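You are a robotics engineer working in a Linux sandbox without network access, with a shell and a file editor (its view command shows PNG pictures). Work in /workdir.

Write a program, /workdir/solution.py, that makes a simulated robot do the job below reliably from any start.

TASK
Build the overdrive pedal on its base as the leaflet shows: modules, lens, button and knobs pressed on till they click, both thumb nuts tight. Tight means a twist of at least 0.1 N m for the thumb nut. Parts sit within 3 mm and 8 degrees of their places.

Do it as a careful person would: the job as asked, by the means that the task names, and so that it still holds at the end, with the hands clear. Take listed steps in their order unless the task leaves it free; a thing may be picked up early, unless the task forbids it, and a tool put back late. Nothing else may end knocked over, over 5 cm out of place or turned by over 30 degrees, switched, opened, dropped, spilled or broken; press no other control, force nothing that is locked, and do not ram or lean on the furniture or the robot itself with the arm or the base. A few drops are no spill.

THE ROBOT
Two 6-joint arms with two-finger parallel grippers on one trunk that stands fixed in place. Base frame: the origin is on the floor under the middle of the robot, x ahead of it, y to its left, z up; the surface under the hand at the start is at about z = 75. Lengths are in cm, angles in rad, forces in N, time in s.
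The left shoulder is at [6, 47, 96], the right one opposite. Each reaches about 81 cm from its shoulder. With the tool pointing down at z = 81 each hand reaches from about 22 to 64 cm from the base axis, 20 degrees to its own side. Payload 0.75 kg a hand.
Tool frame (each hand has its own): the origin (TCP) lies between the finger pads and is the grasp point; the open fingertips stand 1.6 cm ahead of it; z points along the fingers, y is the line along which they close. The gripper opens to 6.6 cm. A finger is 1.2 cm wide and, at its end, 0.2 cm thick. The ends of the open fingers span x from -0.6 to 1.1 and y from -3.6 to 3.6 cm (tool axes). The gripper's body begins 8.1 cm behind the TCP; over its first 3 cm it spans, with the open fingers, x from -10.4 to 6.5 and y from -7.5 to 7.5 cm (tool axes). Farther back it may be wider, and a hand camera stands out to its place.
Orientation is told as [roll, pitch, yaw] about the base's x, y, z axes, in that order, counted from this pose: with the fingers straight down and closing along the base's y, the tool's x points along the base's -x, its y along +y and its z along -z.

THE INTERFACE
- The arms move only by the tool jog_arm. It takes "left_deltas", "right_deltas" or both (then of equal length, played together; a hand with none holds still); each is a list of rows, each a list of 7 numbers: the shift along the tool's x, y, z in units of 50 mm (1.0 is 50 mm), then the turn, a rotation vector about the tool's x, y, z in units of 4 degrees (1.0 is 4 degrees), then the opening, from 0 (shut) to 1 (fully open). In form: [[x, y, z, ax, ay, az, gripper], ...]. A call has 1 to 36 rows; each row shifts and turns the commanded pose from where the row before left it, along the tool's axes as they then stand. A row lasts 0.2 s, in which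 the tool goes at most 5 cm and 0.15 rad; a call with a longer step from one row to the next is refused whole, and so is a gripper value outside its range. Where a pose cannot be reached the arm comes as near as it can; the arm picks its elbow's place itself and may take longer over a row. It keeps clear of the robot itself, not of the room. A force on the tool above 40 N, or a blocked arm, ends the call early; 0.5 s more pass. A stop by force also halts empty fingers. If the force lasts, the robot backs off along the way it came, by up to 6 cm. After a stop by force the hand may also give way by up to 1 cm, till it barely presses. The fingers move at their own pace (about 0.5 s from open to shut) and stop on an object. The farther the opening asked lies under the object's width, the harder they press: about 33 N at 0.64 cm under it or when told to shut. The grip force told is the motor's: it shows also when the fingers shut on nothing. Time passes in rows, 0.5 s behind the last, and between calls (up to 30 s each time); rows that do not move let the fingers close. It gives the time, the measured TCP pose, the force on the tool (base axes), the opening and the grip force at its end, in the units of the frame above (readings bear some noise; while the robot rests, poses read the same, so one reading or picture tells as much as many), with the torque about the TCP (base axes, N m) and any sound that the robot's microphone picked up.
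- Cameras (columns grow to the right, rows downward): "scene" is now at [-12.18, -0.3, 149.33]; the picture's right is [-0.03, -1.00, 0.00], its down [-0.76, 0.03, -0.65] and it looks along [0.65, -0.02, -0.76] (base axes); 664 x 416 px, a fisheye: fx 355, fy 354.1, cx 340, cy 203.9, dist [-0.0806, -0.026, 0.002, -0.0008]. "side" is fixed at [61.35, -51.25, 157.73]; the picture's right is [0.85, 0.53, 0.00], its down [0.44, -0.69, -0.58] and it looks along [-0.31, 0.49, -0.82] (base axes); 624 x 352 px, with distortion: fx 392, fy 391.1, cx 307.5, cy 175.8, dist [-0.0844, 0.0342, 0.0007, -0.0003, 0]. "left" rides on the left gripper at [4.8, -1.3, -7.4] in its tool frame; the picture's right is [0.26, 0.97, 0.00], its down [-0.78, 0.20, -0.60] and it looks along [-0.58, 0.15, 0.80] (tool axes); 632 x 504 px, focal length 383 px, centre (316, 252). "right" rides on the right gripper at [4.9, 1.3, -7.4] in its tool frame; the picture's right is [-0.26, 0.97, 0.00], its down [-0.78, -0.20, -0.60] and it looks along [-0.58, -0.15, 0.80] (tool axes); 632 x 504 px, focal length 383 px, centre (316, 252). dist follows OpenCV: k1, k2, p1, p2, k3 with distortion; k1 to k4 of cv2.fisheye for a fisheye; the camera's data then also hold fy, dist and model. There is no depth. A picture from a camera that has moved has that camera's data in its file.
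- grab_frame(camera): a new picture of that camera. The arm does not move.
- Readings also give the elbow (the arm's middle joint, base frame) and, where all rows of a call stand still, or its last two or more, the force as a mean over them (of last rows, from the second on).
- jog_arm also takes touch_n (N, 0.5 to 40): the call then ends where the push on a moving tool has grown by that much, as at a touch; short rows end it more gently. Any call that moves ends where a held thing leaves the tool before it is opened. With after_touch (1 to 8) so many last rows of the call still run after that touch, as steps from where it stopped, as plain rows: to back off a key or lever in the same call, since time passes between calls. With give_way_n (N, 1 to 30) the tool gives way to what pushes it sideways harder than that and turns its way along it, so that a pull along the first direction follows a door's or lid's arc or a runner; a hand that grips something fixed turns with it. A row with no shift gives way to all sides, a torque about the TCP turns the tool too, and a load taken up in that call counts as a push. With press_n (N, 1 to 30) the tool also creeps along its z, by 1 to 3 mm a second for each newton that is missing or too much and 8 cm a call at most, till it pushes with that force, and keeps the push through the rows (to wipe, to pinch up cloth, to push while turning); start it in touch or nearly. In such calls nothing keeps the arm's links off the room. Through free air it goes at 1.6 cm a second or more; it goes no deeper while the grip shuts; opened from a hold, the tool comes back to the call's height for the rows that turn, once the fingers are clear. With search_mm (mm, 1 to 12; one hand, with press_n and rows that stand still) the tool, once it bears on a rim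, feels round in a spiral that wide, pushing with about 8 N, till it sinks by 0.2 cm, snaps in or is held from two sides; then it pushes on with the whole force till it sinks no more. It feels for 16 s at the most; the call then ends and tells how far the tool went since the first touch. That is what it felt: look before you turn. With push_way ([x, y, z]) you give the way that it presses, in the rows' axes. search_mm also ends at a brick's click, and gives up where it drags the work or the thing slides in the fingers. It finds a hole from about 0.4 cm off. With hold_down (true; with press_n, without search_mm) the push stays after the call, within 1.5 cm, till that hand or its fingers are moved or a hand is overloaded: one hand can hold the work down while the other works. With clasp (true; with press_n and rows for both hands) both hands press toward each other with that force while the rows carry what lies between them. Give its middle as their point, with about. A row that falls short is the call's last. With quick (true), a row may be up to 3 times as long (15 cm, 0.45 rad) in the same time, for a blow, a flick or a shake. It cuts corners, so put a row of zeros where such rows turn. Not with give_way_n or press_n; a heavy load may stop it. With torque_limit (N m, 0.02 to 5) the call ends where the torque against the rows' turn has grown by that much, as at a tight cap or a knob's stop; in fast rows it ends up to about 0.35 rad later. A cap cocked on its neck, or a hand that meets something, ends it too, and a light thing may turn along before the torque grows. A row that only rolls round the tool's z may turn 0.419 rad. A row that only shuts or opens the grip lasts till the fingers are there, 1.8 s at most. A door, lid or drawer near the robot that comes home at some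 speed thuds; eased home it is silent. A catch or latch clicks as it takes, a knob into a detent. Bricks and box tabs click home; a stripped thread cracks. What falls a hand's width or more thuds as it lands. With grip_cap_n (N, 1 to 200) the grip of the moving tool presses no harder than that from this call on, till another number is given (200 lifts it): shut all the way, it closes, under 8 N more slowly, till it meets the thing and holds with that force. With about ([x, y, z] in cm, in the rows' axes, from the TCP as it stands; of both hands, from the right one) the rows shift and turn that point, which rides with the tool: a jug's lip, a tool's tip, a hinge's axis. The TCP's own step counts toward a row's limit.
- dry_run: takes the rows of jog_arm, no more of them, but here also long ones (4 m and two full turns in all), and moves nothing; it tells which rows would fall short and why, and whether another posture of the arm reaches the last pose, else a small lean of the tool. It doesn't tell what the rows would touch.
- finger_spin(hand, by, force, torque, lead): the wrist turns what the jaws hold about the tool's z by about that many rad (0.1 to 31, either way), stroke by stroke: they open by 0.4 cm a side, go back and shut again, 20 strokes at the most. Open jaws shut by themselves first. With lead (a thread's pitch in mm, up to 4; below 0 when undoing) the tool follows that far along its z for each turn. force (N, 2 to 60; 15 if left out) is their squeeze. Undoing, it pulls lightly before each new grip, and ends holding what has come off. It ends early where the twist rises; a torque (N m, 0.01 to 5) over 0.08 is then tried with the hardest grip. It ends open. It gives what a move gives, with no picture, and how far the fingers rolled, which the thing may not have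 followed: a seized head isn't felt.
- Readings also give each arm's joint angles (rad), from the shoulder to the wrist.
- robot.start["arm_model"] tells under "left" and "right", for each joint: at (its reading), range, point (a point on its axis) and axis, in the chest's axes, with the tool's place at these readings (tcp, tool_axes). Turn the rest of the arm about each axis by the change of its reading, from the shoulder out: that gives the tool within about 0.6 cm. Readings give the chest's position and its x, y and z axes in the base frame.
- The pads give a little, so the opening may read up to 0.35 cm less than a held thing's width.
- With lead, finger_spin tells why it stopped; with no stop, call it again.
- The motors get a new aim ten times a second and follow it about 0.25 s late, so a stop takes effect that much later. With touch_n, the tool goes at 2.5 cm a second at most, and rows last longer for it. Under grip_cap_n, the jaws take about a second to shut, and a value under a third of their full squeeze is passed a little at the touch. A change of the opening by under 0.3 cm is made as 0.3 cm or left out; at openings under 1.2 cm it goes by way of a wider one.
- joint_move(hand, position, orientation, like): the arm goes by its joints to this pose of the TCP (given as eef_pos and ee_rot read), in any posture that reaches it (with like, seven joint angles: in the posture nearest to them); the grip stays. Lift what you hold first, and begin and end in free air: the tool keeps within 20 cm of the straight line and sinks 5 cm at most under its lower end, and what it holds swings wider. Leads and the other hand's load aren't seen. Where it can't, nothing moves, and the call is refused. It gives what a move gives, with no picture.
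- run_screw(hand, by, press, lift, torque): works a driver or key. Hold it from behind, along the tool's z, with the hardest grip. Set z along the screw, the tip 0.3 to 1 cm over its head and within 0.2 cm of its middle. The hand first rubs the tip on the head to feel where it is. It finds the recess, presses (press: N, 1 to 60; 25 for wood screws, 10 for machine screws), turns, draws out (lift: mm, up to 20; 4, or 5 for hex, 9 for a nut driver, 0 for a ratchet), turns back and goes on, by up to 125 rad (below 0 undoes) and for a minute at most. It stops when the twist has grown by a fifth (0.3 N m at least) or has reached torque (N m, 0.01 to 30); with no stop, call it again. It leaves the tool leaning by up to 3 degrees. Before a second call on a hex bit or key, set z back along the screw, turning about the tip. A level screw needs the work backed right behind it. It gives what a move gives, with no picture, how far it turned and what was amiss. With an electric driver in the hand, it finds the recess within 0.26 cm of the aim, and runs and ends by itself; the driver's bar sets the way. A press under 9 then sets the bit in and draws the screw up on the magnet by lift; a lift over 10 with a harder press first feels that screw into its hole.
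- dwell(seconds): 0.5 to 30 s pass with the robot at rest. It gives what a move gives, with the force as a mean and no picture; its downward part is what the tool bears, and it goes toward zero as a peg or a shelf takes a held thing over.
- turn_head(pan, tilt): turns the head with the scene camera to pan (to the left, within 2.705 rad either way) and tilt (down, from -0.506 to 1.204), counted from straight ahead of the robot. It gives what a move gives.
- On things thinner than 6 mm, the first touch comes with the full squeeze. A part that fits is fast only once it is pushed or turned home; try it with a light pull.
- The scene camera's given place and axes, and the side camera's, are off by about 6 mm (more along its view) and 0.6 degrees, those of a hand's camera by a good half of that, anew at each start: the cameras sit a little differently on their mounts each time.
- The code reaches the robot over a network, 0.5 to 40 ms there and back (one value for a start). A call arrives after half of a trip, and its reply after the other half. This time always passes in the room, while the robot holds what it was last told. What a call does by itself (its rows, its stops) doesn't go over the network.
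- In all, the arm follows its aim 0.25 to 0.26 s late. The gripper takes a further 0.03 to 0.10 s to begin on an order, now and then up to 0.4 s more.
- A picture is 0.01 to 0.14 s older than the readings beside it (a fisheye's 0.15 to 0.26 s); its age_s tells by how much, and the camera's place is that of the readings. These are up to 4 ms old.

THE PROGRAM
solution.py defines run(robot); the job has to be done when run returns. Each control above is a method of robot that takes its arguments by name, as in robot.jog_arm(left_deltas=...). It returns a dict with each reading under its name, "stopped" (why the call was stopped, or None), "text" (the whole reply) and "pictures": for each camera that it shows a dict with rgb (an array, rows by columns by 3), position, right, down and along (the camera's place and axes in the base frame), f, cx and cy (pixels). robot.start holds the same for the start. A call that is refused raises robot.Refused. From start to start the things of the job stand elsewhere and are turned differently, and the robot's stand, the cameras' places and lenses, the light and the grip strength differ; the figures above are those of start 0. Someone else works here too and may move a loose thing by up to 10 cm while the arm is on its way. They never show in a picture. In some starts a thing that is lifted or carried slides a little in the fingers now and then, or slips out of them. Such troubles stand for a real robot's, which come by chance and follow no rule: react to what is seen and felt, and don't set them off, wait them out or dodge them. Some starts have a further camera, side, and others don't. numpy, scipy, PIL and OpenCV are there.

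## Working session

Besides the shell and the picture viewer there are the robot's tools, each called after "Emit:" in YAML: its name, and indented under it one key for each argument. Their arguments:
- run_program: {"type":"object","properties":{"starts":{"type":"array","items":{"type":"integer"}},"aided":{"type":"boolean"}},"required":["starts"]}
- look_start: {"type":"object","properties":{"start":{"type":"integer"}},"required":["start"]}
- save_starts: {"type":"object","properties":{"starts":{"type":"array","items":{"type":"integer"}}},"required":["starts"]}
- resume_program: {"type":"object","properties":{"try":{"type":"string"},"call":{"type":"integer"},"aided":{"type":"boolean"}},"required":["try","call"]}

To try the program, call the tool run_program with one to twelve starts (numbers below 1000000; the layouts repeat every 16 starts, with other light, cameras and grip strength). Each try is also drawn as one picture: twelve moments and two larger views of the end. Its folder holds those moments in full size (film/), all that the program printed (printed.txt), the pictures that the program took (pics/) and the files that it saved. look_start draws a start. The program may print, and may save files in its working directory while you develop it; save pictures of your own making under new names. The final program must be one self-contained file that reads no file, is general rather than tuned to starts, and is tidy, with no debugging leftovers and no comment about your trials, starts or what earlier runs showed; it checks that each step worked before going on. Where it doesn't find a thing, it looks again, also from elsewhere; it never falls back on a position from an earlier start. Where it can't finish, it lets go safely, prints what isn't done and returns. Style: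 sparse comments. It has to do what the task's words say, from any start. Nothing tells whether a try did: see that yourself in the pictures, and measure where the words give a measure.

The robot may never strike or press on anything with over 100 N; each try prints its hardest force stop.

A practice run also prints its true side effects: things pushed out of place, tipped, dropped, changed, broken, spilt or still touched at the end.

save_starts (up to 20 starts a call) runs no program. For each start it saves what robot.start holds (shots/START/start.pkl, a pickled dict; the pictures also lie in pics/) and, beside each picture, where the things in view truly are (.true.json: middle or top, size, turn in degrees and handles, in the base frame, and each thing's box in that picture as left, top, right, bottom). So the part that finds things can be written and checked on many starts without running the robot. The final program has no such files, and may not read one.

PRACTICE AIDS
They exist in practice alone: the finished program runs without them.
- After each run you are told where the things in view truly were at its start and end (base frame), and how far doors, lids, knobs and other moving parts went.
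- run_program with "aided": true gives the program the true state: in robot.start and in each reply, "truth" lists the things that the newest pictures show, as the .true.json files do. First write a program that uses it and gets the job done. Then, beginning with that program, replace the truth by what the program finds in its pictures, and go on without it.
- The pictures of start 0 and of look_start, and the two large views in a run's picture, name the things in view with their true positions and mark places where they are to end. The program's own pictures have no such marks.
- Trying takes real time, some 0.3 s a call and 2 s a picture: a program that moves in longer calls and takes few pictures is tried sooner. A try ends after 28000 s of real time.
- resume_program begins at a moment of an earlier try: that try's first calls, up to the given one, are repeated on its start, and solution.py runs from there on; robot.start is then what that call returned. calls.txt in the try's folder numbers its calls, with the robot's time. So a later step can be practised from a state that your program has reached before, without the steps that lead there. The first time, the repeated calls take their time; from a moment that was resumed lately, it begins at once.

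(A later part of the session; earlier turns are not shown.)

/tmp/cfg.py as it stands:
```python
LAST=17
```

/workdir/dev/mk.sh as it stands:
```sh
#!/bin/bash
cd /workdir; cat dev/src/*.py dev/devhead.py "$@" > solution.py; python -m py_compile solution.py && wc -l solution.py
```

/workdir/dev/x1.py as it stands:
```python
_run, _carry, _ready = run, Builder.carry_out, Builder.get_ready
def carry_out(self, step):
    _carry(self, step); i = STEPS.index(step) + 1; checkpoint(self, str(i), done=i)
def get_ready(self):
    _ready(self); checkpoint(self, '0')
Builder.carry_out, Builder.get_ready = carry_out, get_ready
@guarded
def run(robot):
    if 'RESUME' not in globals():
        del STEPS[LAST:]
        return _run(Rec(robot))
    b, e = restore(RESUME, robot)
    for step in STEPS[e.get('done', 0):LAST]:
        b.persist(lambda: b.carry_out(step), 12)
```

```bash
cd /workdir; cp solution.py dev/sol_040.py; dev/S 040 | cut -c1-800
```

```text
== 040_start20
0: p0; 1: lf p1 ease7; 2: lf p1; 3: rf p1; 4: lf p1; 5: rs ls lf p1; 6: rs ls rs lf p2 |the yellow module went missing ; 7: rs rf p1; 8: lf p1 ease3; 9: lf p1 reg1; 10: lf p1; 11: rs lf p1 str10; 12: rf p2 str17; 13: rf p4; 14: rf p4; 15: rs lf lf p1 |the knob was not caught ; 16: rf p2; 17: rf p3; 
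  END [4387  
== 040_start25
0: p0; 1: lf p1 reg2; 2: lf p1; 3: rs rs lf lf p1 |the battery went missing  |the battery went missing ; 4: lf p2; 5: ls ls lf p1 |the red module went missing ; 6: rs lf p2; 7: rs lf p1; 8: lf p1 ease6 v0.89/2.54; 9: lf p2 reg1 ease4; 10: lf p2; 11: lf p2 str10; 12: rf p2 str10; 13: rf p3; 14: rs lf p1; 15: lf p3; 16: lf p5; 17: rs lf p2; 
  END [3914  
== 040_start26
0: p0; 1: lf p2; 2: rf p3 reg1; 3: rf p1; 4: rf p1; 5: rs lf rs rs lf p2 |the red module did not click ; 6: rs lf p1; 7: rs rf rs rs rf p2 |the blue module did not click ; 8: lf p1; 9: lf p2 ease2; 10: lf p1; 11: rf p1 str10; 12: rf p1 str10; 13: rf p3; 14: rf p3; 15: rf p2; 16: rf p2; 17: rf p2; 
  END [3932  
== 040_start33
0: p0; 1: lf p2 reg1; 2: lf p2 ease9; 3: rf p1 reg1; 4: rf p2; 5: rs lf p1; 6: rs lf p1; 7: rs rf rs rs rf p2 |the blue module did not click ; 8: lf p1; 9: lf p1; 10: lf lf p1 |the cover went missing ; 11: rf p1 str10; 12: rf p1 str10; 13: rf p3; 14: rf p3; 15: rf p1; 16: rf p2; 17: rf p2; 
  END [3754  
== 040_start34
0: p0; 1: lf p1; 2: ls rf p2; 3: rf p1 reg1; 4: rf p1; 5: rs lf rs rs lf p2 |the red module did not click ; 6: rs lf rs rs lf p2 |the yellow module did not click ; 7: rf p1; 8: lf p2; 9: ls rf p2 ease3; 10: lf p1; 11: rf p1 str10; 12: rf p2 str10; 13: rf p3; 14: rf p3; 15: rf p2; 16: rf p6; 17: rf p2; 
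  END [4087  
== 040_start35
0: p0; 1: lf p1; 2: lf p2; 3: rf p1 v0.78/2.22; 4: lf p1; 5: rs ls lf ls ls lf p2 |the red module did not click ; 6: rs lf p1; 7: rf p1; 8: lf p1; 9: ls rf p1; 10: lf p1; 11: rf p1 str10; 12: rf p1 str10; 13: rf p2; 14: rf p3; 15: rf p1; 16: rf p3; 17: rf p1; 
  END [3569  
== 040_start38
0: p0; 1: lf p1; 2: lf p1; 3: rs lf p1 reg1; 4: lf p1 ease3; 5: rs ls lf p1 reg1; 6: rs lf ls ls lf p2 reg4 |the yellow module did not click ; 7: rs ls lf ls ls lf p2 reg1 |the blue module did not click ; 8: ls lf p1 v0.86/2.72; 9: lf p1; 10: lf p1; 11: rs lf p1 str10; 12: rf p1 str20; 13: rf p1; 14: rs lf p1; 15: rs lf p1 reg2; 16: rs lf p1 reg1; 17: rf p1; 
  END [4551  
== 040_start44
0: p0; 1: lf p1 reg2 ease5; 2: lf p2; 3: rs lf p1; 4: lf p1; 5: rs ls lf p1; 6: rs ls lf p1; 7: rs lf p1; 8: ls ls lf p1 v0.93/2.13; 9: lf p1; 10: lf p1; 11: rs lf p1 str10; 12: rf p2 str20; 13: rf p3; 14: rs lf p2; 15: rs lf p2; 16: rs lf p1; 17: rf p2; 
  END [4233  
== 040_start45
0: p0; 1: lf p1; 2: lf p1; 3: rs lf p1; 4: lf p1; 5: rs lf lf ls rs lf p2 reg3 |the red module went missing  |the red module did not click ; 6: rs lf ls rs lf p2 reg2 |the yellow module did not click ; 7: rs ls lf p1 reg2; 8: lf p2; 9: lf p1; 10: lf p1; 11: lf p1 str10; 12: rf p1 str18; 13: rf p3; 14: rf p3; 15: lf p2; 16: rf p2; 17: rf p2 reg1; 
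  END [4717  
== 040_start46
0: p0; 1: lf p2; 2: ls ls rf rs rf p1 reg4 |the long spacer went missing ; 3: rf p1 reg1; 4: rf p1; 5: rs lf p1; 6: rs lf ls ls lf p2 |the yellow module did not click ; 7: rs rs rf ls ls rf p2 reg1 |the blue module did not click ; 8: lf p1; 9: lf p1 reg1; 10: lf p1; 11: rf p1 str10; 12: rf p1 str10; 13: rf p2 reg1; 14: rf p2 reg2; 15: rf p2; 16: rf p3; 17: rf p3; 
  END [4259  
```

```bash
cd /workdir; ls; wc -l dev/src/*.py dev/devhead.py dev/x1.py; cat dev/go.sh
```

```text
__pycache__
dev
pics
runs
shots
solution.py
start0
t1.py
   229 dev/src/a_geom.py
   156 dev/src/b_parts.py
   292 dev/src/c_vision.py
   272 dev/src/d_arm.py
   318 dev/src/e_bench.py
   199 dev/src/f_find.py
   158 dev/src/g_plan.py
   127 dev/src/h_work.py
   367 dev/src/i_build.py
    86 dev/devhead.py
    14 dev/x1.py
  2218 total
#!/bin/bash
# go.sh LAST [run ck] [tail]
cd /workdir; echo "LAST=$1" > /tmp/cfg.py
if [ -n "$2" ]; then d=$(ls -d runs/$2* | tail -1); echo "RESUME='/workdir/$d/ck_$3.pkl'" >> /tmp/cfg.py; grep "CHECKPOINT $3 " $d/log.txt; echo $d; fi
dev/mk.sh /tmp/cfg.py ${4:-dev/x1.py}
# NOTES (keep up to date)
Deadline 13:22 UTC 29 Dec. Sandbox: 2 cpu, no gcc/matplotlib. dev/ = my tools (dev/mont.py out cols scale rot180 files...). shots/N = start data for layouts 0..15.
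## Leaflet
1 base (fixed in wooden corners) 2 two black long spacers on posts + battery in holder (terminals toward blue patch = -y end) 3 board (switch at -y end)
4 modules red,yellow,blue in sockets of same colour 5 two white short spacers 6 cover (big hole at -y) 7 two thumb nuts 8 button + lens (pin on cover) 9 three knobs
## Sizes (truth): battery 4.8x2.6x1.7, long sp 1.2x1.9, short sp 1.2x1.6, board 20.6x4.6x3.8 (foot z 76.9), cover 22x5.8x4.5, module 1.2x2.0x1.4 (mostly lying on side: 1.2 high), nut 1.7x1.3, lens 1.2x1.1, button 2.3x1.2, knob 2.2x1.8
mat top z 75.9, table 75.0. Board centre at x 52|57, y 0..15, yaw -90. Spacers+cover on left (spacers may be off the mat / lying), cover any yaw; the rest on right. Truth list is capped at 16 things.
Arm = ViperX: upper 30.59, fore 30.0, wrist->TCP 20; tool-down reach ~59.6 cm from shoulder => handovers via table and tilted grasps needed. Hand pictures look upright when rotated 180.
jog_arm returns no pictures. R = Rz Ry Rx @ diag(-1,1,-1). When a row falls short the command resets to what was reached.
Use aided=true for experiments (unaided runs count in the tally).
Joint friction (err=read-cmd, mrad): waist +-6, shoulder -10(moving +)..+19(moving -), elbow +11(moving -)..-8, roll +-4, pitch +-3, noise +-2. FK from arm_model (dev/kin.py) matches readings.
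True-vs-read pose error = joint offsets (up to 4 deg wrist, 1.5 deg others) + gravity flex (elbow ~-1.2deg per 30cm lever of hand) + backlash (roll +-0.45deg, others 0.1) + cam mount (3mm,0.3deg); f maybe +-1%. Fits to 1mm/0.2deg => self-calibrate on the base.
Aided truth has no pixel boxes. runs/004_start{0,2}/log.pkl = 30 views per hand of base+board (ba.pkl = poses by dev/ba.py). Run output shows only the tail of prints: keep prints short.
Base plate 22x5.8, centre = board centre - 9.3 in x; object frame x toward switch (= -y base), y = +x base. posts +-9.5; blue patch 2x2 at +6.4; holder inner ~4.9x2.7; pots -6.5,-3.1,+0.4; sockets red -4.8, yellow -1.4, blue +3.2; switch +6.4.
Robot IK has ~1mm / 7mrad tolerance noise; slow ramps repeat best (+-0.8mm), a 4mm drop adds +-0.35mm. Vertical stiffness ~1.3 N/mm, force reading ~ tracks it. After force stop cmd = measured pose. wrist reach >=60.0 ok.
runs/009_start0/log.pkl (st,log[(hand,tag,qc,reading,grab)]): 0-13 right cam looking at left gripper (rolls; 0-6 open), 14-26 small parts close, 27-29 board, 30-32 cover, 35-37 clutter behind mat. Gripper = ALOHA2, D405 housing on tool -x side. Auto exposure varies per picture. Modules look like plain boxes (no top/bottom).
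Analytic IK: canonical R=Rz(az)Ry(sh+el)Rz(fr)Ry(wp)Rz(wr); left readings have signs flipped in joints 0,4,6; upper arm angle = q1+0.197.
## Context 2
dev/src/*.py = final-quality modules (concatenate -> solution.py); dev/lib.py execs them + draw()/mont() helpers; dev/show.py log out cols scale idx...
Finger inner faces recede ~4.5 deg toward the root: a held part >=1.2 wide is still visible through the slit from the own camera. Idle hand can act as "watcher" (board, cover).
## Context 8
036: 19,24,28 ok; 20 (spacer against mat edge), 22 (route margin), 23 (bad first anchor) fixed. New lazy-DP planner (first_move), table stages, run()/persist() written. dev/off.py (ck(run,n) offline), dev/t_lay.py seed jitter layouts.. (kinematic dry run), dev/t_acq.py.
037 (aided, 10 parallel ok, 270 MB each): 22,23,27,29,30,31,37 built; 20 (cover: bench dragged, clutter pushed), 25 (no grip blue module), 26 (short spacer, base lifted) failed.
038: rows seem quantised (0.1 mm, 0.01 deg) -> drift of aim belief in slow moves
## Context 9
039 confirmed: rows are rounded to 0.1 mm / 0.01 deg -> Arm.play rounds with error feedback (was the drift behind start26 and noisy pecks). Added way_out (clutter), shoulder spare, trunk check on read pose, best-of-two gauge/locate. Backup dev/src_ctx8.
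040 (aided: 20 25 26 33 34 35 38 44 45 46): all 10 built, no side effects. Used start numbers also: 33-35,38,44-46
```

```bash
cd /workdir; cat dev/devhead.py dev/x1.py; cat dev/src/a_geom.py dev/src/b_parts.py
```

```text
# ==== DEV
import pickle, time, traceback, os
np.set_printoptions(precision=2, suppress=True, linewidth=200)
LOGF = None
SHOTS = []
MOVES = []
T0 = time.time()
def log(*a):
    global LOGF
    if LOGF is None: LOGF = open('log.txt', 'w')
    print(f'[{time.time()-T0:.0f} c{Rec.n} p{len(SHOTS)}]', *[round(float(x), 2) if isinstance(x, (float, np.floating)) else x for x in a], file=LOGF, flush=True)
class Rec:
    n = 0; truth = None
    def __init__(s, r): s.r = r; s.start = r.start; s.Refused = r.Refused; Rec.truth = r.start.get('truth')
    def __getattr__(s, k):
        if k.startswith('__') or k == 'r': raise AttributeError(k)
        def f(**kw):
            o = getattr(s.r, k)(**kw); Rec.n += 1
            if o.get('truth'): Rec.truth = o['truth']
            extra = [l for l in o['text'].split('\n') if not l.startswith(('clock', 'left_', 'right_', 'chest', 'head pan', 'truth', 'stops so far')) and 'joints allow' not in l]
            if k != 'grab_frame' and (o.get('stopped') or any(l.strip() for l in extra)): log('  <', k, {a: b for a, b in kw.items() if 'deltas' not in a}, o.get('stopped'), ' / '.join(extra)[:400])
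            return o
        return f
_look = Bench.look
def look(self, arm, picture=None):
    v = _look(self, arm, picture)
    cv2.imwrite(f'im{len(SHOTS):04d}.png', v.rgb[..., ::-1])
    SHOTS.append(dict(arm=arm.name, q=arm.q, slack=arm.slack, width=arm.width, pose=v.pose, view=v, truth=Rec.truth, call=Rec.n, balance=v.balance, mount=arm.mount,
        other=(self.other(arm).tool(), self.other(arm).width), things=[(t.kind, t.pose) for t in self.things], held=[(a.name, a.held.kind, a.hold) for a in self.arms if a.held]))
    for s in SHOTS[:-4]:
        if 'view' in s: s['final'] = s.pop('view').pose
    return v
Bench.look = look
def dump():
    pickle.dump(MOVES, open('moves.pkl', 'wb'))
    pickle.dump([{**{k: v for k, v in s.items() if k != 'view'}, **({'final': s['view'].pose} if 'view' in s else {})} for s in SHOTS], open('shots.pkl', 'wb'))
def describe(m):
    out=[]
    for P in (m.source, m.target):
        T=P@inv(m.hold);out.append(f'({T[0,3]:.1f},{T[1,3]:.1f}) yaw {np.arctan2(-T[1,0],-T[0,0])/DEG:.0f} pitch {-np.arcsin(T[2,0])/DEG:.0f} st {m.arm.stretch(T):.1f}')
    return ' -> '.join(out)+f' w {m.width} open {m.opening:.1f} hold {m.hold[:3,3].round(2)}'
VERBOSE=False
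import sys, types, io
def _named():
    d={('s',k):v for k,v in SHAPES.items()};d.update({('k',k):v for k,v in KINDS.items()});d.update({('o',k):v.oriented for k,v in KINDS.items()});d.update({('p',i):v for i,v in enumerate(STEPS)});d.update({('g',k):globals()[k] for k in('BASE','RAILS','PEG','PLATE','NEST','TRUNK')});return d
class _P(pickle.Pickler):
    def persistent_id(s,o):
        if isinstance(o,Rec): return ('r',0)
        if isinstance(o,(View,Fit,Stop)): return ('n',getattr(o,'seated',None))
        if isinstance(o,type) and o.__name__ in globals() and globals()[o.__name__] is o: return ('c',o.__name__)
        if isinstance(o,(Shape,Kind,Step)):
            for k,v in _named().items():
                if v is o: return k
def checkpoint(b,name,**extra):
    _P(open(f'ck_{name}.pkl','wb')).dump((Rec.n,b,extra));log('CHECKPOINT',name,'call',Rec.n);dump()
def restore(path,robot):
    rec=Rec(robot)
    class U(pickle.Unpickler):
        def persistent_load(s,k): return rec if k[0]=='r' else types.SimpleNamespace(seated=k[1]) if k[0]=='n' else globals()[k[1]] if k[0]=='c' else _named()[tuple(k)]
    Rec.n,b,extra=U(open(path,'rb')).load();b.__class__=globals().get('Builder',Worker)
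    for t in b.things:
        if 'sort' not in t.__dict__:
            t.sort=KINDS.get(t.kind);t.step=None
            if t.fitted: t.step=min((s for s in STEPS if s.kind==t.kind),key=lambda s:norm(b.place_of(s)[:3,3]-t.pose[:3,3]));t.pose=b.place_of(t.step)
    if 'failed' not in b.__dict__: b.failed=[];b.trying=None;b.things.append(Thing('trunk',shift(*b.arms[0].shoulder*(1,0,1)),TRUNK))
    for a in b.arms:
        if 'gain' not in a.__dict__: a.gain=0.5;a.clicked=False;a.clasp=a.width
    return b,extra
def truth(*names):
    return [(t['name'][-12:],t['centre'],t.get('yaw'),t.get('tilt'),t.get('foot_top_z')) for t in Rec.truth or [] if any(n in t['name'] for n in names)]
def guarded(f):
    def run(robot):
        global T0; T0 = time.time()
        try: f(robot)
        except Exception: log(traceback.format_exc()); print(traceback.format_exc()[-400:])
        dump(); import resource; print(round(time.time() - T0), 's; cpu', round(time.process_time()), 'MB', resource.getrusage(0).ru_maxrss // 1000)
    return run
NAMES = dict(battery='battery', board='board', cover='cover', nut='nut', lens='lens', button='button', knob='knob')
def where(thing):
    n = 'module' if 'module' in thing.kind else thing.kind
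    c = [t for t in Rec.truth or [] if n in t['name'] and 'centre' in t]
    if not c: return None
    t = min(c, key=lambda t: norm(np.array(t['centre']) - thing.centre))
    return ('T', t['centre'], t.get('yaw'), t.get('tilt'))
_run, _carry, _ready = run, Builder.carry_out, Builder.get_ready
def carry_out(self, step):
    _carry(self, step); i = STEPS.index(step) + 1; checkpoint(self, str(i), done=i)
def get_ready(self):
    _ready(self); checkpoint(self, '0')
Builder.carry_out, Builder.get_ready = carry_out, get_ready
@guarded
def run(robot):
    if 'RESUME' not in globals():
        del STEPS[LAST:]
        return _run(Rec(robot))
    b, e = restore(RESUME, robot)
    for step in STEPS[e.get('done', 0):LAST]:
        b.persist(lambda: b.carry_out(step), 12)
"""Builds the overdrive pedal. Lengths are in cm, angles in rad; poses are 4x4 matrices in the robot's base frame."""
import itertools

import cv2
import numpy as np
from scipy.spatial import ConvexHull

DEG = np.pi / 180
X, Y, Z = np.eye(3)
inv = np.linalg.inv
norm = np.linalg.norm
PAINTS = ["metal", "black", "white", "cream", "chrome", "wood", "brass", "yellow", "orange", "red", "green", "blue", "navy"]


# ---------------------------------------------------------------- geometry

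def unit(v):
    return v / (norm(v, axis=-1, keepdims=True) + 1e-12)


def wrap(angle, period=2 * np.pi):
    return (angle + period / 2) % period - period / 2


def shift(*p):
    T = np.eye(4)
    T[:3, 3] = p
    return T


def turn(v):
    T = np.eye(4)
    T[:3, :3] = cv2.Rodrigues(np.asarray(v, float))[0]
    return T


def twist(x):
    T = turn(x[3:])
    T[:3, 3] = x[:3]
    return T


def untwist(T):
    v = np.array([T[2, 1] - T[1, 2], T[0, 2] - T[2, 0], T[1, 0] - T[0, 1]]) / 2
    sin, cos = norm(v), (T[0, 0] + T[1, 1] + T[2, 2] - 1) / 2
    if sin < 1e-4 and cos < 0:
        return np.r_[T[:3, 3], cv2.Rodrigues(T[:3, :3].copy())[0].ravel()]
    return np.r_[T[:3, 3], v * (np.arctan2(sin, cos) / sin if sin > 1e-9 else 1)]


def nudge(T, x):
    """Shifts a pose and turns it about its own origin, both along the outer axes."""
    out = turn(x[3:]) @ T
    out[:3, 3] = T[:3, 3] + x[:3]
    return out


def gap(A, B):
    """The nudge that takes A to B."""
    return np.r_[B[:3, 3] - A[:3, 3], untwist(B @ inv(A))[3:]]


def apply(T, points):
    return points @ T[:3, :3].T + T[:3, 3]


def axes_pose(position, axes):
    u, _, v = np.linalg.svd(np.array(axes, float).T)
    T = shift(*position)
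    T[:3, :3] = u @ v
    return T


def lean(T):
    return np.arccos(np.clip(T[2, 2], -1, 1))


def heading(T):
    return np.arctan2(T[1, 0], T[0, 0])


def slope(function, x, step=1e-5):
    y = function(x)
    return y, np.stack([(function(x + step * e) - y) / step for e in np.eye(len(x))], -1)


class Shape:
    """A union of convex solids, with points along the edges that a camera can see."""

    def __init__(self, paint, step=0.12):
        self.step, self.paint = step, PAINTS.index(paint)
        self.corners, self.faces, self.paints, self.tubes, self.rows = [], [], [], [], []
        self.packed = None

    def painted(self, paint):
        self.paint = PAINTS.index(paint)
        return self

    def _solid(self, corners):
        hull = ConvexHull(corners)
        _, first = np.unique(hull.equations.round(4) + 0.0, axis=0, return_index=True)
        self.corners.append(corners)
        self.faces.append(hull.equations[first])
        self.paints.append(self.paint)
        return hull

    def _edge(self, points, along, n1, n2, bevel, weight):
        row = np.zeros((len(points), 15))
        row[:, :3], row[:, 3:6], row[:, 6:9], row[:, 9:12] = points, along, n1, n2
        row[:, 12:] = bevel, weight, self.paint
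        self.rows.append(row)

    def _spaced(self, length):
        n = int(length / self.step + 0.637)
        return (np.arange(n)[:, None] + 0.5) / max(n, 1)

    def block(self, corners, bevel=0.0, weight=1.0):
        corners = np.array(corners, float)
        hull = self._solid(corners)
        for i, near in enumerate(hull.neighbors):
            for j in near[near > i]:
                n1, n2 = hull.equations[i, :3], hull.equations[j, :3]
                if n1 @ n2 < 0.995:
                    a, b = corners[np.intersect1d(hull.simplices[i], hull.simplices[j])]
                    self._edge(a + self._spaced(norm(b - a)) * (b - a), unit(b - a), n1, n2, bevel, weight)
        return self

    def box(self, xs, ys, zs, bevel=0.0, weight=1.0):
        return self.block(list(itertools.product(xs, ys, zs)), bevel, weight)

    def _circle(self, radius):
        a = np.arange(max(12, int(2 * np.pi * radius / min(self.step, 0.15) / 4 + 0.637) * 4))
        a = (a + 0.5) * 2 * np.pi / len(a)
        return np.c_[np.cos(a), np.sin(a), 0 * a], np.c_[-np.sin(a), np.cos(a), 0 * a]

    def lathe(self, x, y, profile, bevel=0.0, weight=1.0):
        """A convex solid of revolution; the profile lists (radius, z) from the bottom up."""
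        a = np.arange(12) * np.pi / 6
        self._solid(np.array([[x + r * np.cos(b), y + r * np.sin(b), z] for r, z in profile for b in a]))
        normals = [(0, -1)] + [unit(np.array([z1 - z0, r0 - r1]))
                               for (r0, z0), (r1, z1) in zip(profile, profile[1:])] + [(0, 1)]
        for (r, z), below, above in zip(profile, normals, normals[1:]):
            out, along = self._circle(r)
            self._edge(out * r + (x, y, z), along, out * below[0] + Z * below[1], out * above[0] + Z * above[1],
                       bevel, weight)
        for (r0, z0), (r1, z1) in zip(profile, profile[1:]):
            self.tubes.append((x, y, r0, z0, r1, z1, weight, self.paint))
        return self

    def hole(self, x, y, z, radius, up=1):
        out, along = self._circle(radius)
        self._edge(out * radius + (x, y, z), along, Z * up, Z * up, 0, 1)
        return self

    def print(self, z, outline, weight=1.0):
        points = np.array([(x, y, z) for x, y in outline])
            self._edge(a + self._spaced(norm(b - a)) * (b - a), unit(b - a), Z, Z, 0, weight)
        return self

    def pack(self):
        if self.packed is None:
            self.packed = np.vstack(self.rows)
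            self.points = np.vstack([self.packed[:, :3]] + [
                [(x, y, z0)] + self._spaced(z1 - z0) * (0, 0, z1 - z0) + r * min(r0, r1)
                for x, y, r0, z0, r1, z1, _, _ in self.tubes for r in (X, Y, -X, -Y)])
            self.low = np.array([c.min(0) for c in self.corners])
            self.high = np.array([c.max(0) for c in self.corners])
            self.middle = (self.low.min(0) + self.high.max(0)) / 2
            self.radius = max(norm(c - self.middle, axis=1).max() for c in self.corners)
        return self

    def outline(self, eye):
        """Edge points, their directions, outward directions (zero for creases), weights and paints, as seen from eye."""
        E = self.pack().packed
        P, along, n1, n2, bevel = E[:, :3], E[:, 3:6], E[:, 6:9], E[:, 9:12], E[:, 12:13]
        ray = unit(eye - P)
        f1, f2 = (n1 * ray).sum(1), (n2 * ray).sum(1)
        rim = (f1 > 0.01) != (f2 > 0.01)
        middle = unit(n1 + n2)
        across = unit(np.cross(along, ray))
        across *= np.sign((across * middle).sum(1))[:, None]
        out = np.where(rim[:, None], across, middle)
        P = P + bevel * (out - (n1 + n2) / (1 + (n1 * n2).sum(1))[:, None])
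        sharp = np.where((n1 * n2).sum(1) > 0.999, 1, np.where(bevel[:, 0] > 0.015, 0.15, 0.4))
        weight = E[:, 13] * (np.maximum(f1, f2) > 0.01) * np.where(rim, 1, sharp)
        parts = [(P, along, out * rim[:, None], weight, E[:, 14])]
        for x, y, r0, z0, r1, z1, w, paint in self.tubes:
            t = self._spaced(z1 - z0)
            away = eye - (x, y, z0)
            cos = (r0 + (r1 - r0) / (z1 - z0) * away[2]) / (np.hypot(*away[:2]) + 1e-9)
            for side in (-1, 1):
                a = np.arctan2(away[1], away[0]) + side * np.arccos(np.clip(cos, -1, 1))
                radial = np.array([np.cos(a), np.sin(a), 0])
                line = radial * (r1 - r0) + Z * (z1 - z0)
                parts.append((radial * r0 + (x, y, z0) + t * line, 0 * t + unit(line), 0 * t + radial,
                              0 * t[:, 0] + w * (abs(cos) < 0.97), 0 * t[:, 0] + paint))
        return [np.concatenate(p) for p in zip(*parts)]

    def hides(self, eye, points, grow=0.0, spare=0.1):
        """Which points lie behind this shape, as seen from eye."""
        self.pack()
        hidden = np.zeros(len(points), bool)
        length = norm(points - eye, axis=1)
        ray = (points - eye) / length[:, None]
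        for faces, low, high in zip(self.faces, self.low, self.high):
            centre = (low + high) / 2 - eye
            near = np.flatnonzero(centre @ centre - (ray @ centre) ** 2 < (norm(high - low) / 2 + grow) ** 2)
            if len(near):
                rate = ray[near] @ faces[:, :3].T + 1e-12
                t = (grow - faces[:, 3] - faces[:, :3] @ eye) / rate
                enter = np.where(rate < 0, t, 0).max(1)
                leave = np.where(rate > 0, t, np.inf).min(1)
                hidden[near] |= np.maximum(enter, 0) + 0.02 < np.minimum(leave, length[near] - spare)
        return hidden

    def distance(self, points, limit=2.0):
        """A lower bound of the least distance from the points to this shape; below zero inside."""
        self.pack()
        points = points[((points > self.low.min(0) - limit) & (points < self.high.max(0) + limit)).all(1)]
        for faces, low, high in zip(self.faces, self.low, self.high):
            if not len(points):
                break
            outside = norm(np.maximum(np.maximum(low - points, points - high), 0), axis=1)
            near = outside < max(limit, 1e-6)
            if near.any():
                d = (points[near] @ faces[:, :3].T + faces[:, 3]).max(1)
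                limit = min(limit, np.where(d > 0, np.maximum(d, outside[near]), d).min())
        return limit


# ---------------------------------------------------------------- the kit, as the leaflet shows it
# The pedal's frame: origin on the middle of the base plate's top, x toward the foot switch.

MAT = -0.5
TABLE = MAT - 0.9
POSTS, POST_TOP = (-9.5, 9.5), 5.2
POTS = (-6.4, -3.0, 0.4)
SOCKETS = {"red": -4.7, "yellow": -1.3, "blue": 3.2}
SWITCH, LAMP = 6.4, 3.4
BOARD_Z, COVER_TOP = 1.9, 3.96
TIP, PAD = 1.62, 0.36        # the fingertip's end and the finger's middle line, in the tool's frame


def both(a, b):
    return [(a, b), (-b, -a)]


def with_nest(s):
    s.painted("wood")
    for end, arm in zip(both(11.06, 11.855), both(8.5, 11.06)):
        s.box(end, (-3.755, 3.755), (MAT, -0.115), 0.03)
        for ys in both(2.96, 3.755):
            s.box(arm, ys, (MAT, -0.115), 0.03)
    return s


def plate_shape():
    s = Shape("metal", 0.25).box((-10.99, 10.99), (-2.88, 2.88), (MAT - 0.03, -0.02), 0.1, 0.4)
    for x in POSTS:
        s.lathe(x, 0, [(0.25, 0), (0.25, POST_TOP - 0.14), (0.15, POST_TOP)], weight=1.5)
    s.painted("blue").box((5.4, 7.4), (-1, 1), (0, 0.01), weight=1.5).painted("black")
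    for end, arm in zip(both(2.5, 2.8), both(1.21, 2.5)):
        s.box(end, (-1.68, 1.68), (0, 0.54), 0.06)
        for ys in both(1.38, 1.68):
            s.box(arm, ys, (0, 0.54), 0.06)
    return s


def board_shape():
    s = Shape("green", 0.2).box((-10.3, 10.3), (-2.29, 2.29), (0, 0.16), 0.02)
    for x in POSTS:
        s.hole(x, 0, 0.16, 0.3).hole(x, 0, 0, 0.3, -1)
    s.painted("metal")
    for x in POTS:
        s.lathe(x, 0, [(0.8, 0.16), (0.8, 0.96)], 0.04, 0.6).lathe(x, 0, [(0.3, 0.96), (0.3, 3.27), (0.2, 3.37)])
    s.lathe(SWITCH, 0, [(0.58, 1.56), (0.58, 2.86), (0.47, 2.98)]).lathe(SWITCH, 0, [(0.45, 2.98), (0.45, 3.68), (0.35, 3.78)])
    s.painted("blue").box((SWITCH - 0.9, SWITCH + 0.9), (-0.9, 0.9), (0.16, 1.56), 0.04)
    for paint, x in SOCKETS.items():
        s.painted(paint)
        for xs, ys in zip(both(0.64, 0.84), both(1.05, 1.245)):
            s.box(np.add(xs, x), (-1.245, 1.245), (0.16, 0.46), 0.02).box((x - 0.64, x + 0.64), ys, (0.16, 0.46), 0.02)
    return s


def cover_shape():
    s = Shape("orange", 0.2).box((-11, 11), (-2.9, 2.9), (0, COVER_TOP), 0.005)
    for x, r in [(x, 0.325) for x in POSTS] + [(x, 0.405) for x in POTS] + [(SWITCH, 0.68)]:
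        s.hole(x, 0, COVER_TOP, r)
    return s.painted("white").lathe(LAMP, 0, [(0.25, COVER_TOP), (0.25, 4.47), (0.15, 4.57)], weight=2)


def spacer_shape(paint, h):
    return Shape(paint).lathe(0, 0, [(0.605, -h / 2), (0.605, h / 2)], 0.03).hole(0, 0, h / 2, 0.28).hole(0, 0, -h / 2, 0.28, -1)


def battery_shape():
    s = Shape("navy").box((-2.4, 2.1), (-1.3, 1.3), (-0.85, 0.85), 0.12).painted("metal")
    s.print(0.85, [(-0.14, 0.58), (0.12, 0.58), (0.4, -0.28), (0.69, 0.58), (0.95, 0.58), (0.53, -0.6), (0.27, -0.6), (-0.14, 0.58)], 2)
    s.print(0.85, [(-1.45, -0.42), (-1.07, -0.62), (-0.75, -0.45), (-0.63, 0), (-0.73, 0.45), (-1.08, 0.61), (-1.42, 0.48),
                   (-1.52, 0.2), (-1.42, -0.1)], 2)
    return s.box((2.1, 2.4), (0.3, 0.95), (-0.32, 0.32), 0.2, 0.3).box((2.1, 2.4), (-0.95, -0.3), (-0.32, 0.32), 0.2, 0.3)


def finger_shape(side):
    """The tapering end of a finger; its origin is on the tool's z, moved out by half the opening."""
    s = Shape("black", 0.15).block([(x, side * y, z) for xs, ys, z in
                                    [((-0.14, 0.86), (0, 0.16), 1.62), ((-1.38, 1.6), (0.324, 1.727), -2.03)]
                                    for x in xs for y in ys])
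    s.rows = [row for row in s.rows if len(row) and row[:, 2].max() > -1.9]
    return s


def palm_shape(side):
    cube = np.array(list(itertools.product((-1, 1), repeat=3)))
    s = Shape("black", 0.7).box((-3.4, 2.8), (-7.5, 7.5), (-10.7, -8.1)).box((-3.6, 3.2), (-3.2, 3.2), (-21, -10.7))
    s.block(apply(shift(-8.75, 0, -11.5) @ turn(Y * 25 * DEG), cube * (2.2, 2.3, 1.3)))
    s.box((-7, -3.4), (-2, 2), (-14, -11))
    return s.block(apply(shift(5.3, -1.3 * side, -8.05) @ turn(-Y * 36 * DEG), cube * (1.0, 1.15, 0.95)))


PLATE, NEST, BASE = plate_shape(), with_nest(Shape("wood", 0.25)), with_nest(plate_shape())
RAILS = Shape("wood").box((-7.4, -6.6), (-2.8, 2.8), (-1, 0), 0.03).box((6.6, 7.4), (-2.8, 2.8), (-1, 0), 0.03)
FINGERS = {side: finger_shape(side) for side in (1, -1)}
KNUCKLES = {side: Shape("black", 0.5).block([(x, side * y, z) for xs, ys, z in [
    ((-1.38, 1.6), (0.32, 1.73), -2.03), ((-2.3, 2.86), (0.55, 3.0), -4.53), ((-2.9, 3.1), (0.62, 3.0), -5.93),
    ((-3.2, 2.1), (0.8, 3.0), -8.1)] for x in xs for y in ys]) for side in (1, -1)}
PALMS = {side: palm_shape(side) for side in (1, -1)}
TRUNK = Shape("black", 500).box((-40, 12), (-60, 60), (-40, -12.6))     # from between the shoulders
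PEG = Shape("wood").lathe(0, 0, [(0.25, -0.3), (0.25, 0.3)], 0.03)
SHAPES = {
    "board": board_shape(),
    "cover": cover_shape(),
    "battery": battery_shape(),
    "long spacer": spacer_shape("black", 1.9),
    "short spacer": spacer_shape("white", 1.58),
    "nut": Shape("brass").lathe(0, 0, [(0.62, -0.65), (0.62, -0.25)], weight=0.5)
    .lathe(0, 0, [(0.845, -0.25), (0.845, 0.65)], 0.03).hole(0, 0, 0.65, 0.28).hole(0, 0, -0.65, 0.28, -1),
    "lens": Shape("green").lathe(0, 0, [(0.6, -0.54), (0.6, 0.26), (0.4, 0.53)]).hole(0, 0, -0.54, 0.24, -1),
    "button": Shape("chrome").lathe(0, 0, [(1.15, -0.6), (1.15, 0.45), (1.02, 0.6)]).hole(0, 0, -0.6, 0.45, -1),
    "knob": Shape("cream").lathe(0, 0, [(1.11, -0.9), (1.11, -0.66)], 0.05)
    .lathe(0, 0, [(0.845, -0.66), (0.845, 0.75), (0.735, 0.88)]).hole(0, 0, -0.9, 0.3, -1),
    **{paint + " module": Shape(paint).box((-0.6, 0.6), (-1, 1), (-0.7, 0.7), 0.08) for paint in SOCKETS},
}


class Kind:
    """A sort of part: the turns that leave it the same, the ways it can lie, and where the fingers may take it."""

    def __init__(self, name, count, grips, rim=0.22, spins=1, flips=False):
        self.name, self.count, self.shape, self.round = name, count, SHAPES[name].pack(), spins > 2
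        self.grips, self.rim, self.flips = grips, rim, flips
        self.paint, self.size = PAINTS[self.shape.paints[0]], self.shape.high.max(0) - self.shape.low.min(0)
        self.big, self.foot = self.size[0] > 10, self.shape.low[:, 2].min()
        self.same = [turn(Z * 2 * np.pi * i / spins) @ turn(X * np.pi * flip) for flip in range(1 + flips) for i in range(spins)]
        self.rests, corners = [], np.vstack(self.shape.corners)
        for R in [np.eye(4)] + [turn(v * np.pi / 2) for v in (Y, X, 2 * X, -X, -Y) if not self.big]:
            R = max((turn(np.cross(Z, R[:3, 2]) * a * DEG) @ R for a in range(-12, 13, 2)), key=lambda R: apply(R, corners)[:, 2].min())
            if all(norm(R[2, :3] - (other @ S)[2, :3]) > 0.1 for other, _ in self.rests for S in self.same):
                period = 2 * np.pi / sum((R @ S @ inv(R))[2, 2] > 0.99 for S in self.same)
                self.rests.append((shift(0, 0, -apply(R, corners)[:, 2].min()) @ R, period))
        self.oriented = Kind(name, count, grips, rim, spins) if flips else self


def grips(width, z=0.0, x=0.0, ways=1, frame=np.eye(4), cost=0.0):
    """Frames whose origin the fingers aim at and whose y they close along, with the part's width there."""
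    return [(shift(x, 0, z) @ frame @ turn(Z * 2 * np.pi * i / ways), width, cost) for i in range(ways)]


ACROSS, ON_END = turn(Z * np.pi / 2), turn(X * np.pi / 2)
KINDS = {kind.name: kind for kind in [
    Kind("cover", 1, sum((grips(5.8, 2.6, x, 2, cost=abs(x) / 2) for x in (0, -2, 2)), [])),
    Kind("board", 1, grips(0.6, 2.0, POTS[2], 24), rim=1.15),
    Kind("battery", 1, sum((grips(2.6, 0.2, x - 0.15, 2, cost=2 * abs(x)) for x in (0, -1.2, 1.2)), [])
         + grips(1.7, 0, -0.15, 2, ON_END, 2), rim=0.5),
    Kind("knob", 3, grips(1.68, 0.1), rim=0.4, spins=24),
    Kind("button", 1, grips(2.3), spins=24),
    Kind("nut", 2, grips(1.67, 0.2), rim=0.3, spins=24),
    Kind("lens", 1, grips(1.2), spins=24),
    *(Kind(paint + " module", 1, grips(2.0) + grips(1.2, frame=ACROSS, cost=1) + grips(1.4, frame=ON_END, cost=1), 0.5, 2, True)
      for paint in SOCKETS),
    Kind("long spacer", 2, grips(1.2) + grips(1.9, frame=ON_END, cost=3), spins=24, flips=True),
    Kind("short spacer", 2, grips(1.2) + grips(1.58, frame=ON_END, cost=3), spins=24, flips=True)]}
for shape in (PLATE, NEST, BASE, RAILS, PEG, TRUNK, *FINGERS.values(), *KNUCKLES.values(), *PALMS.values()):
    shape.pack()
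```

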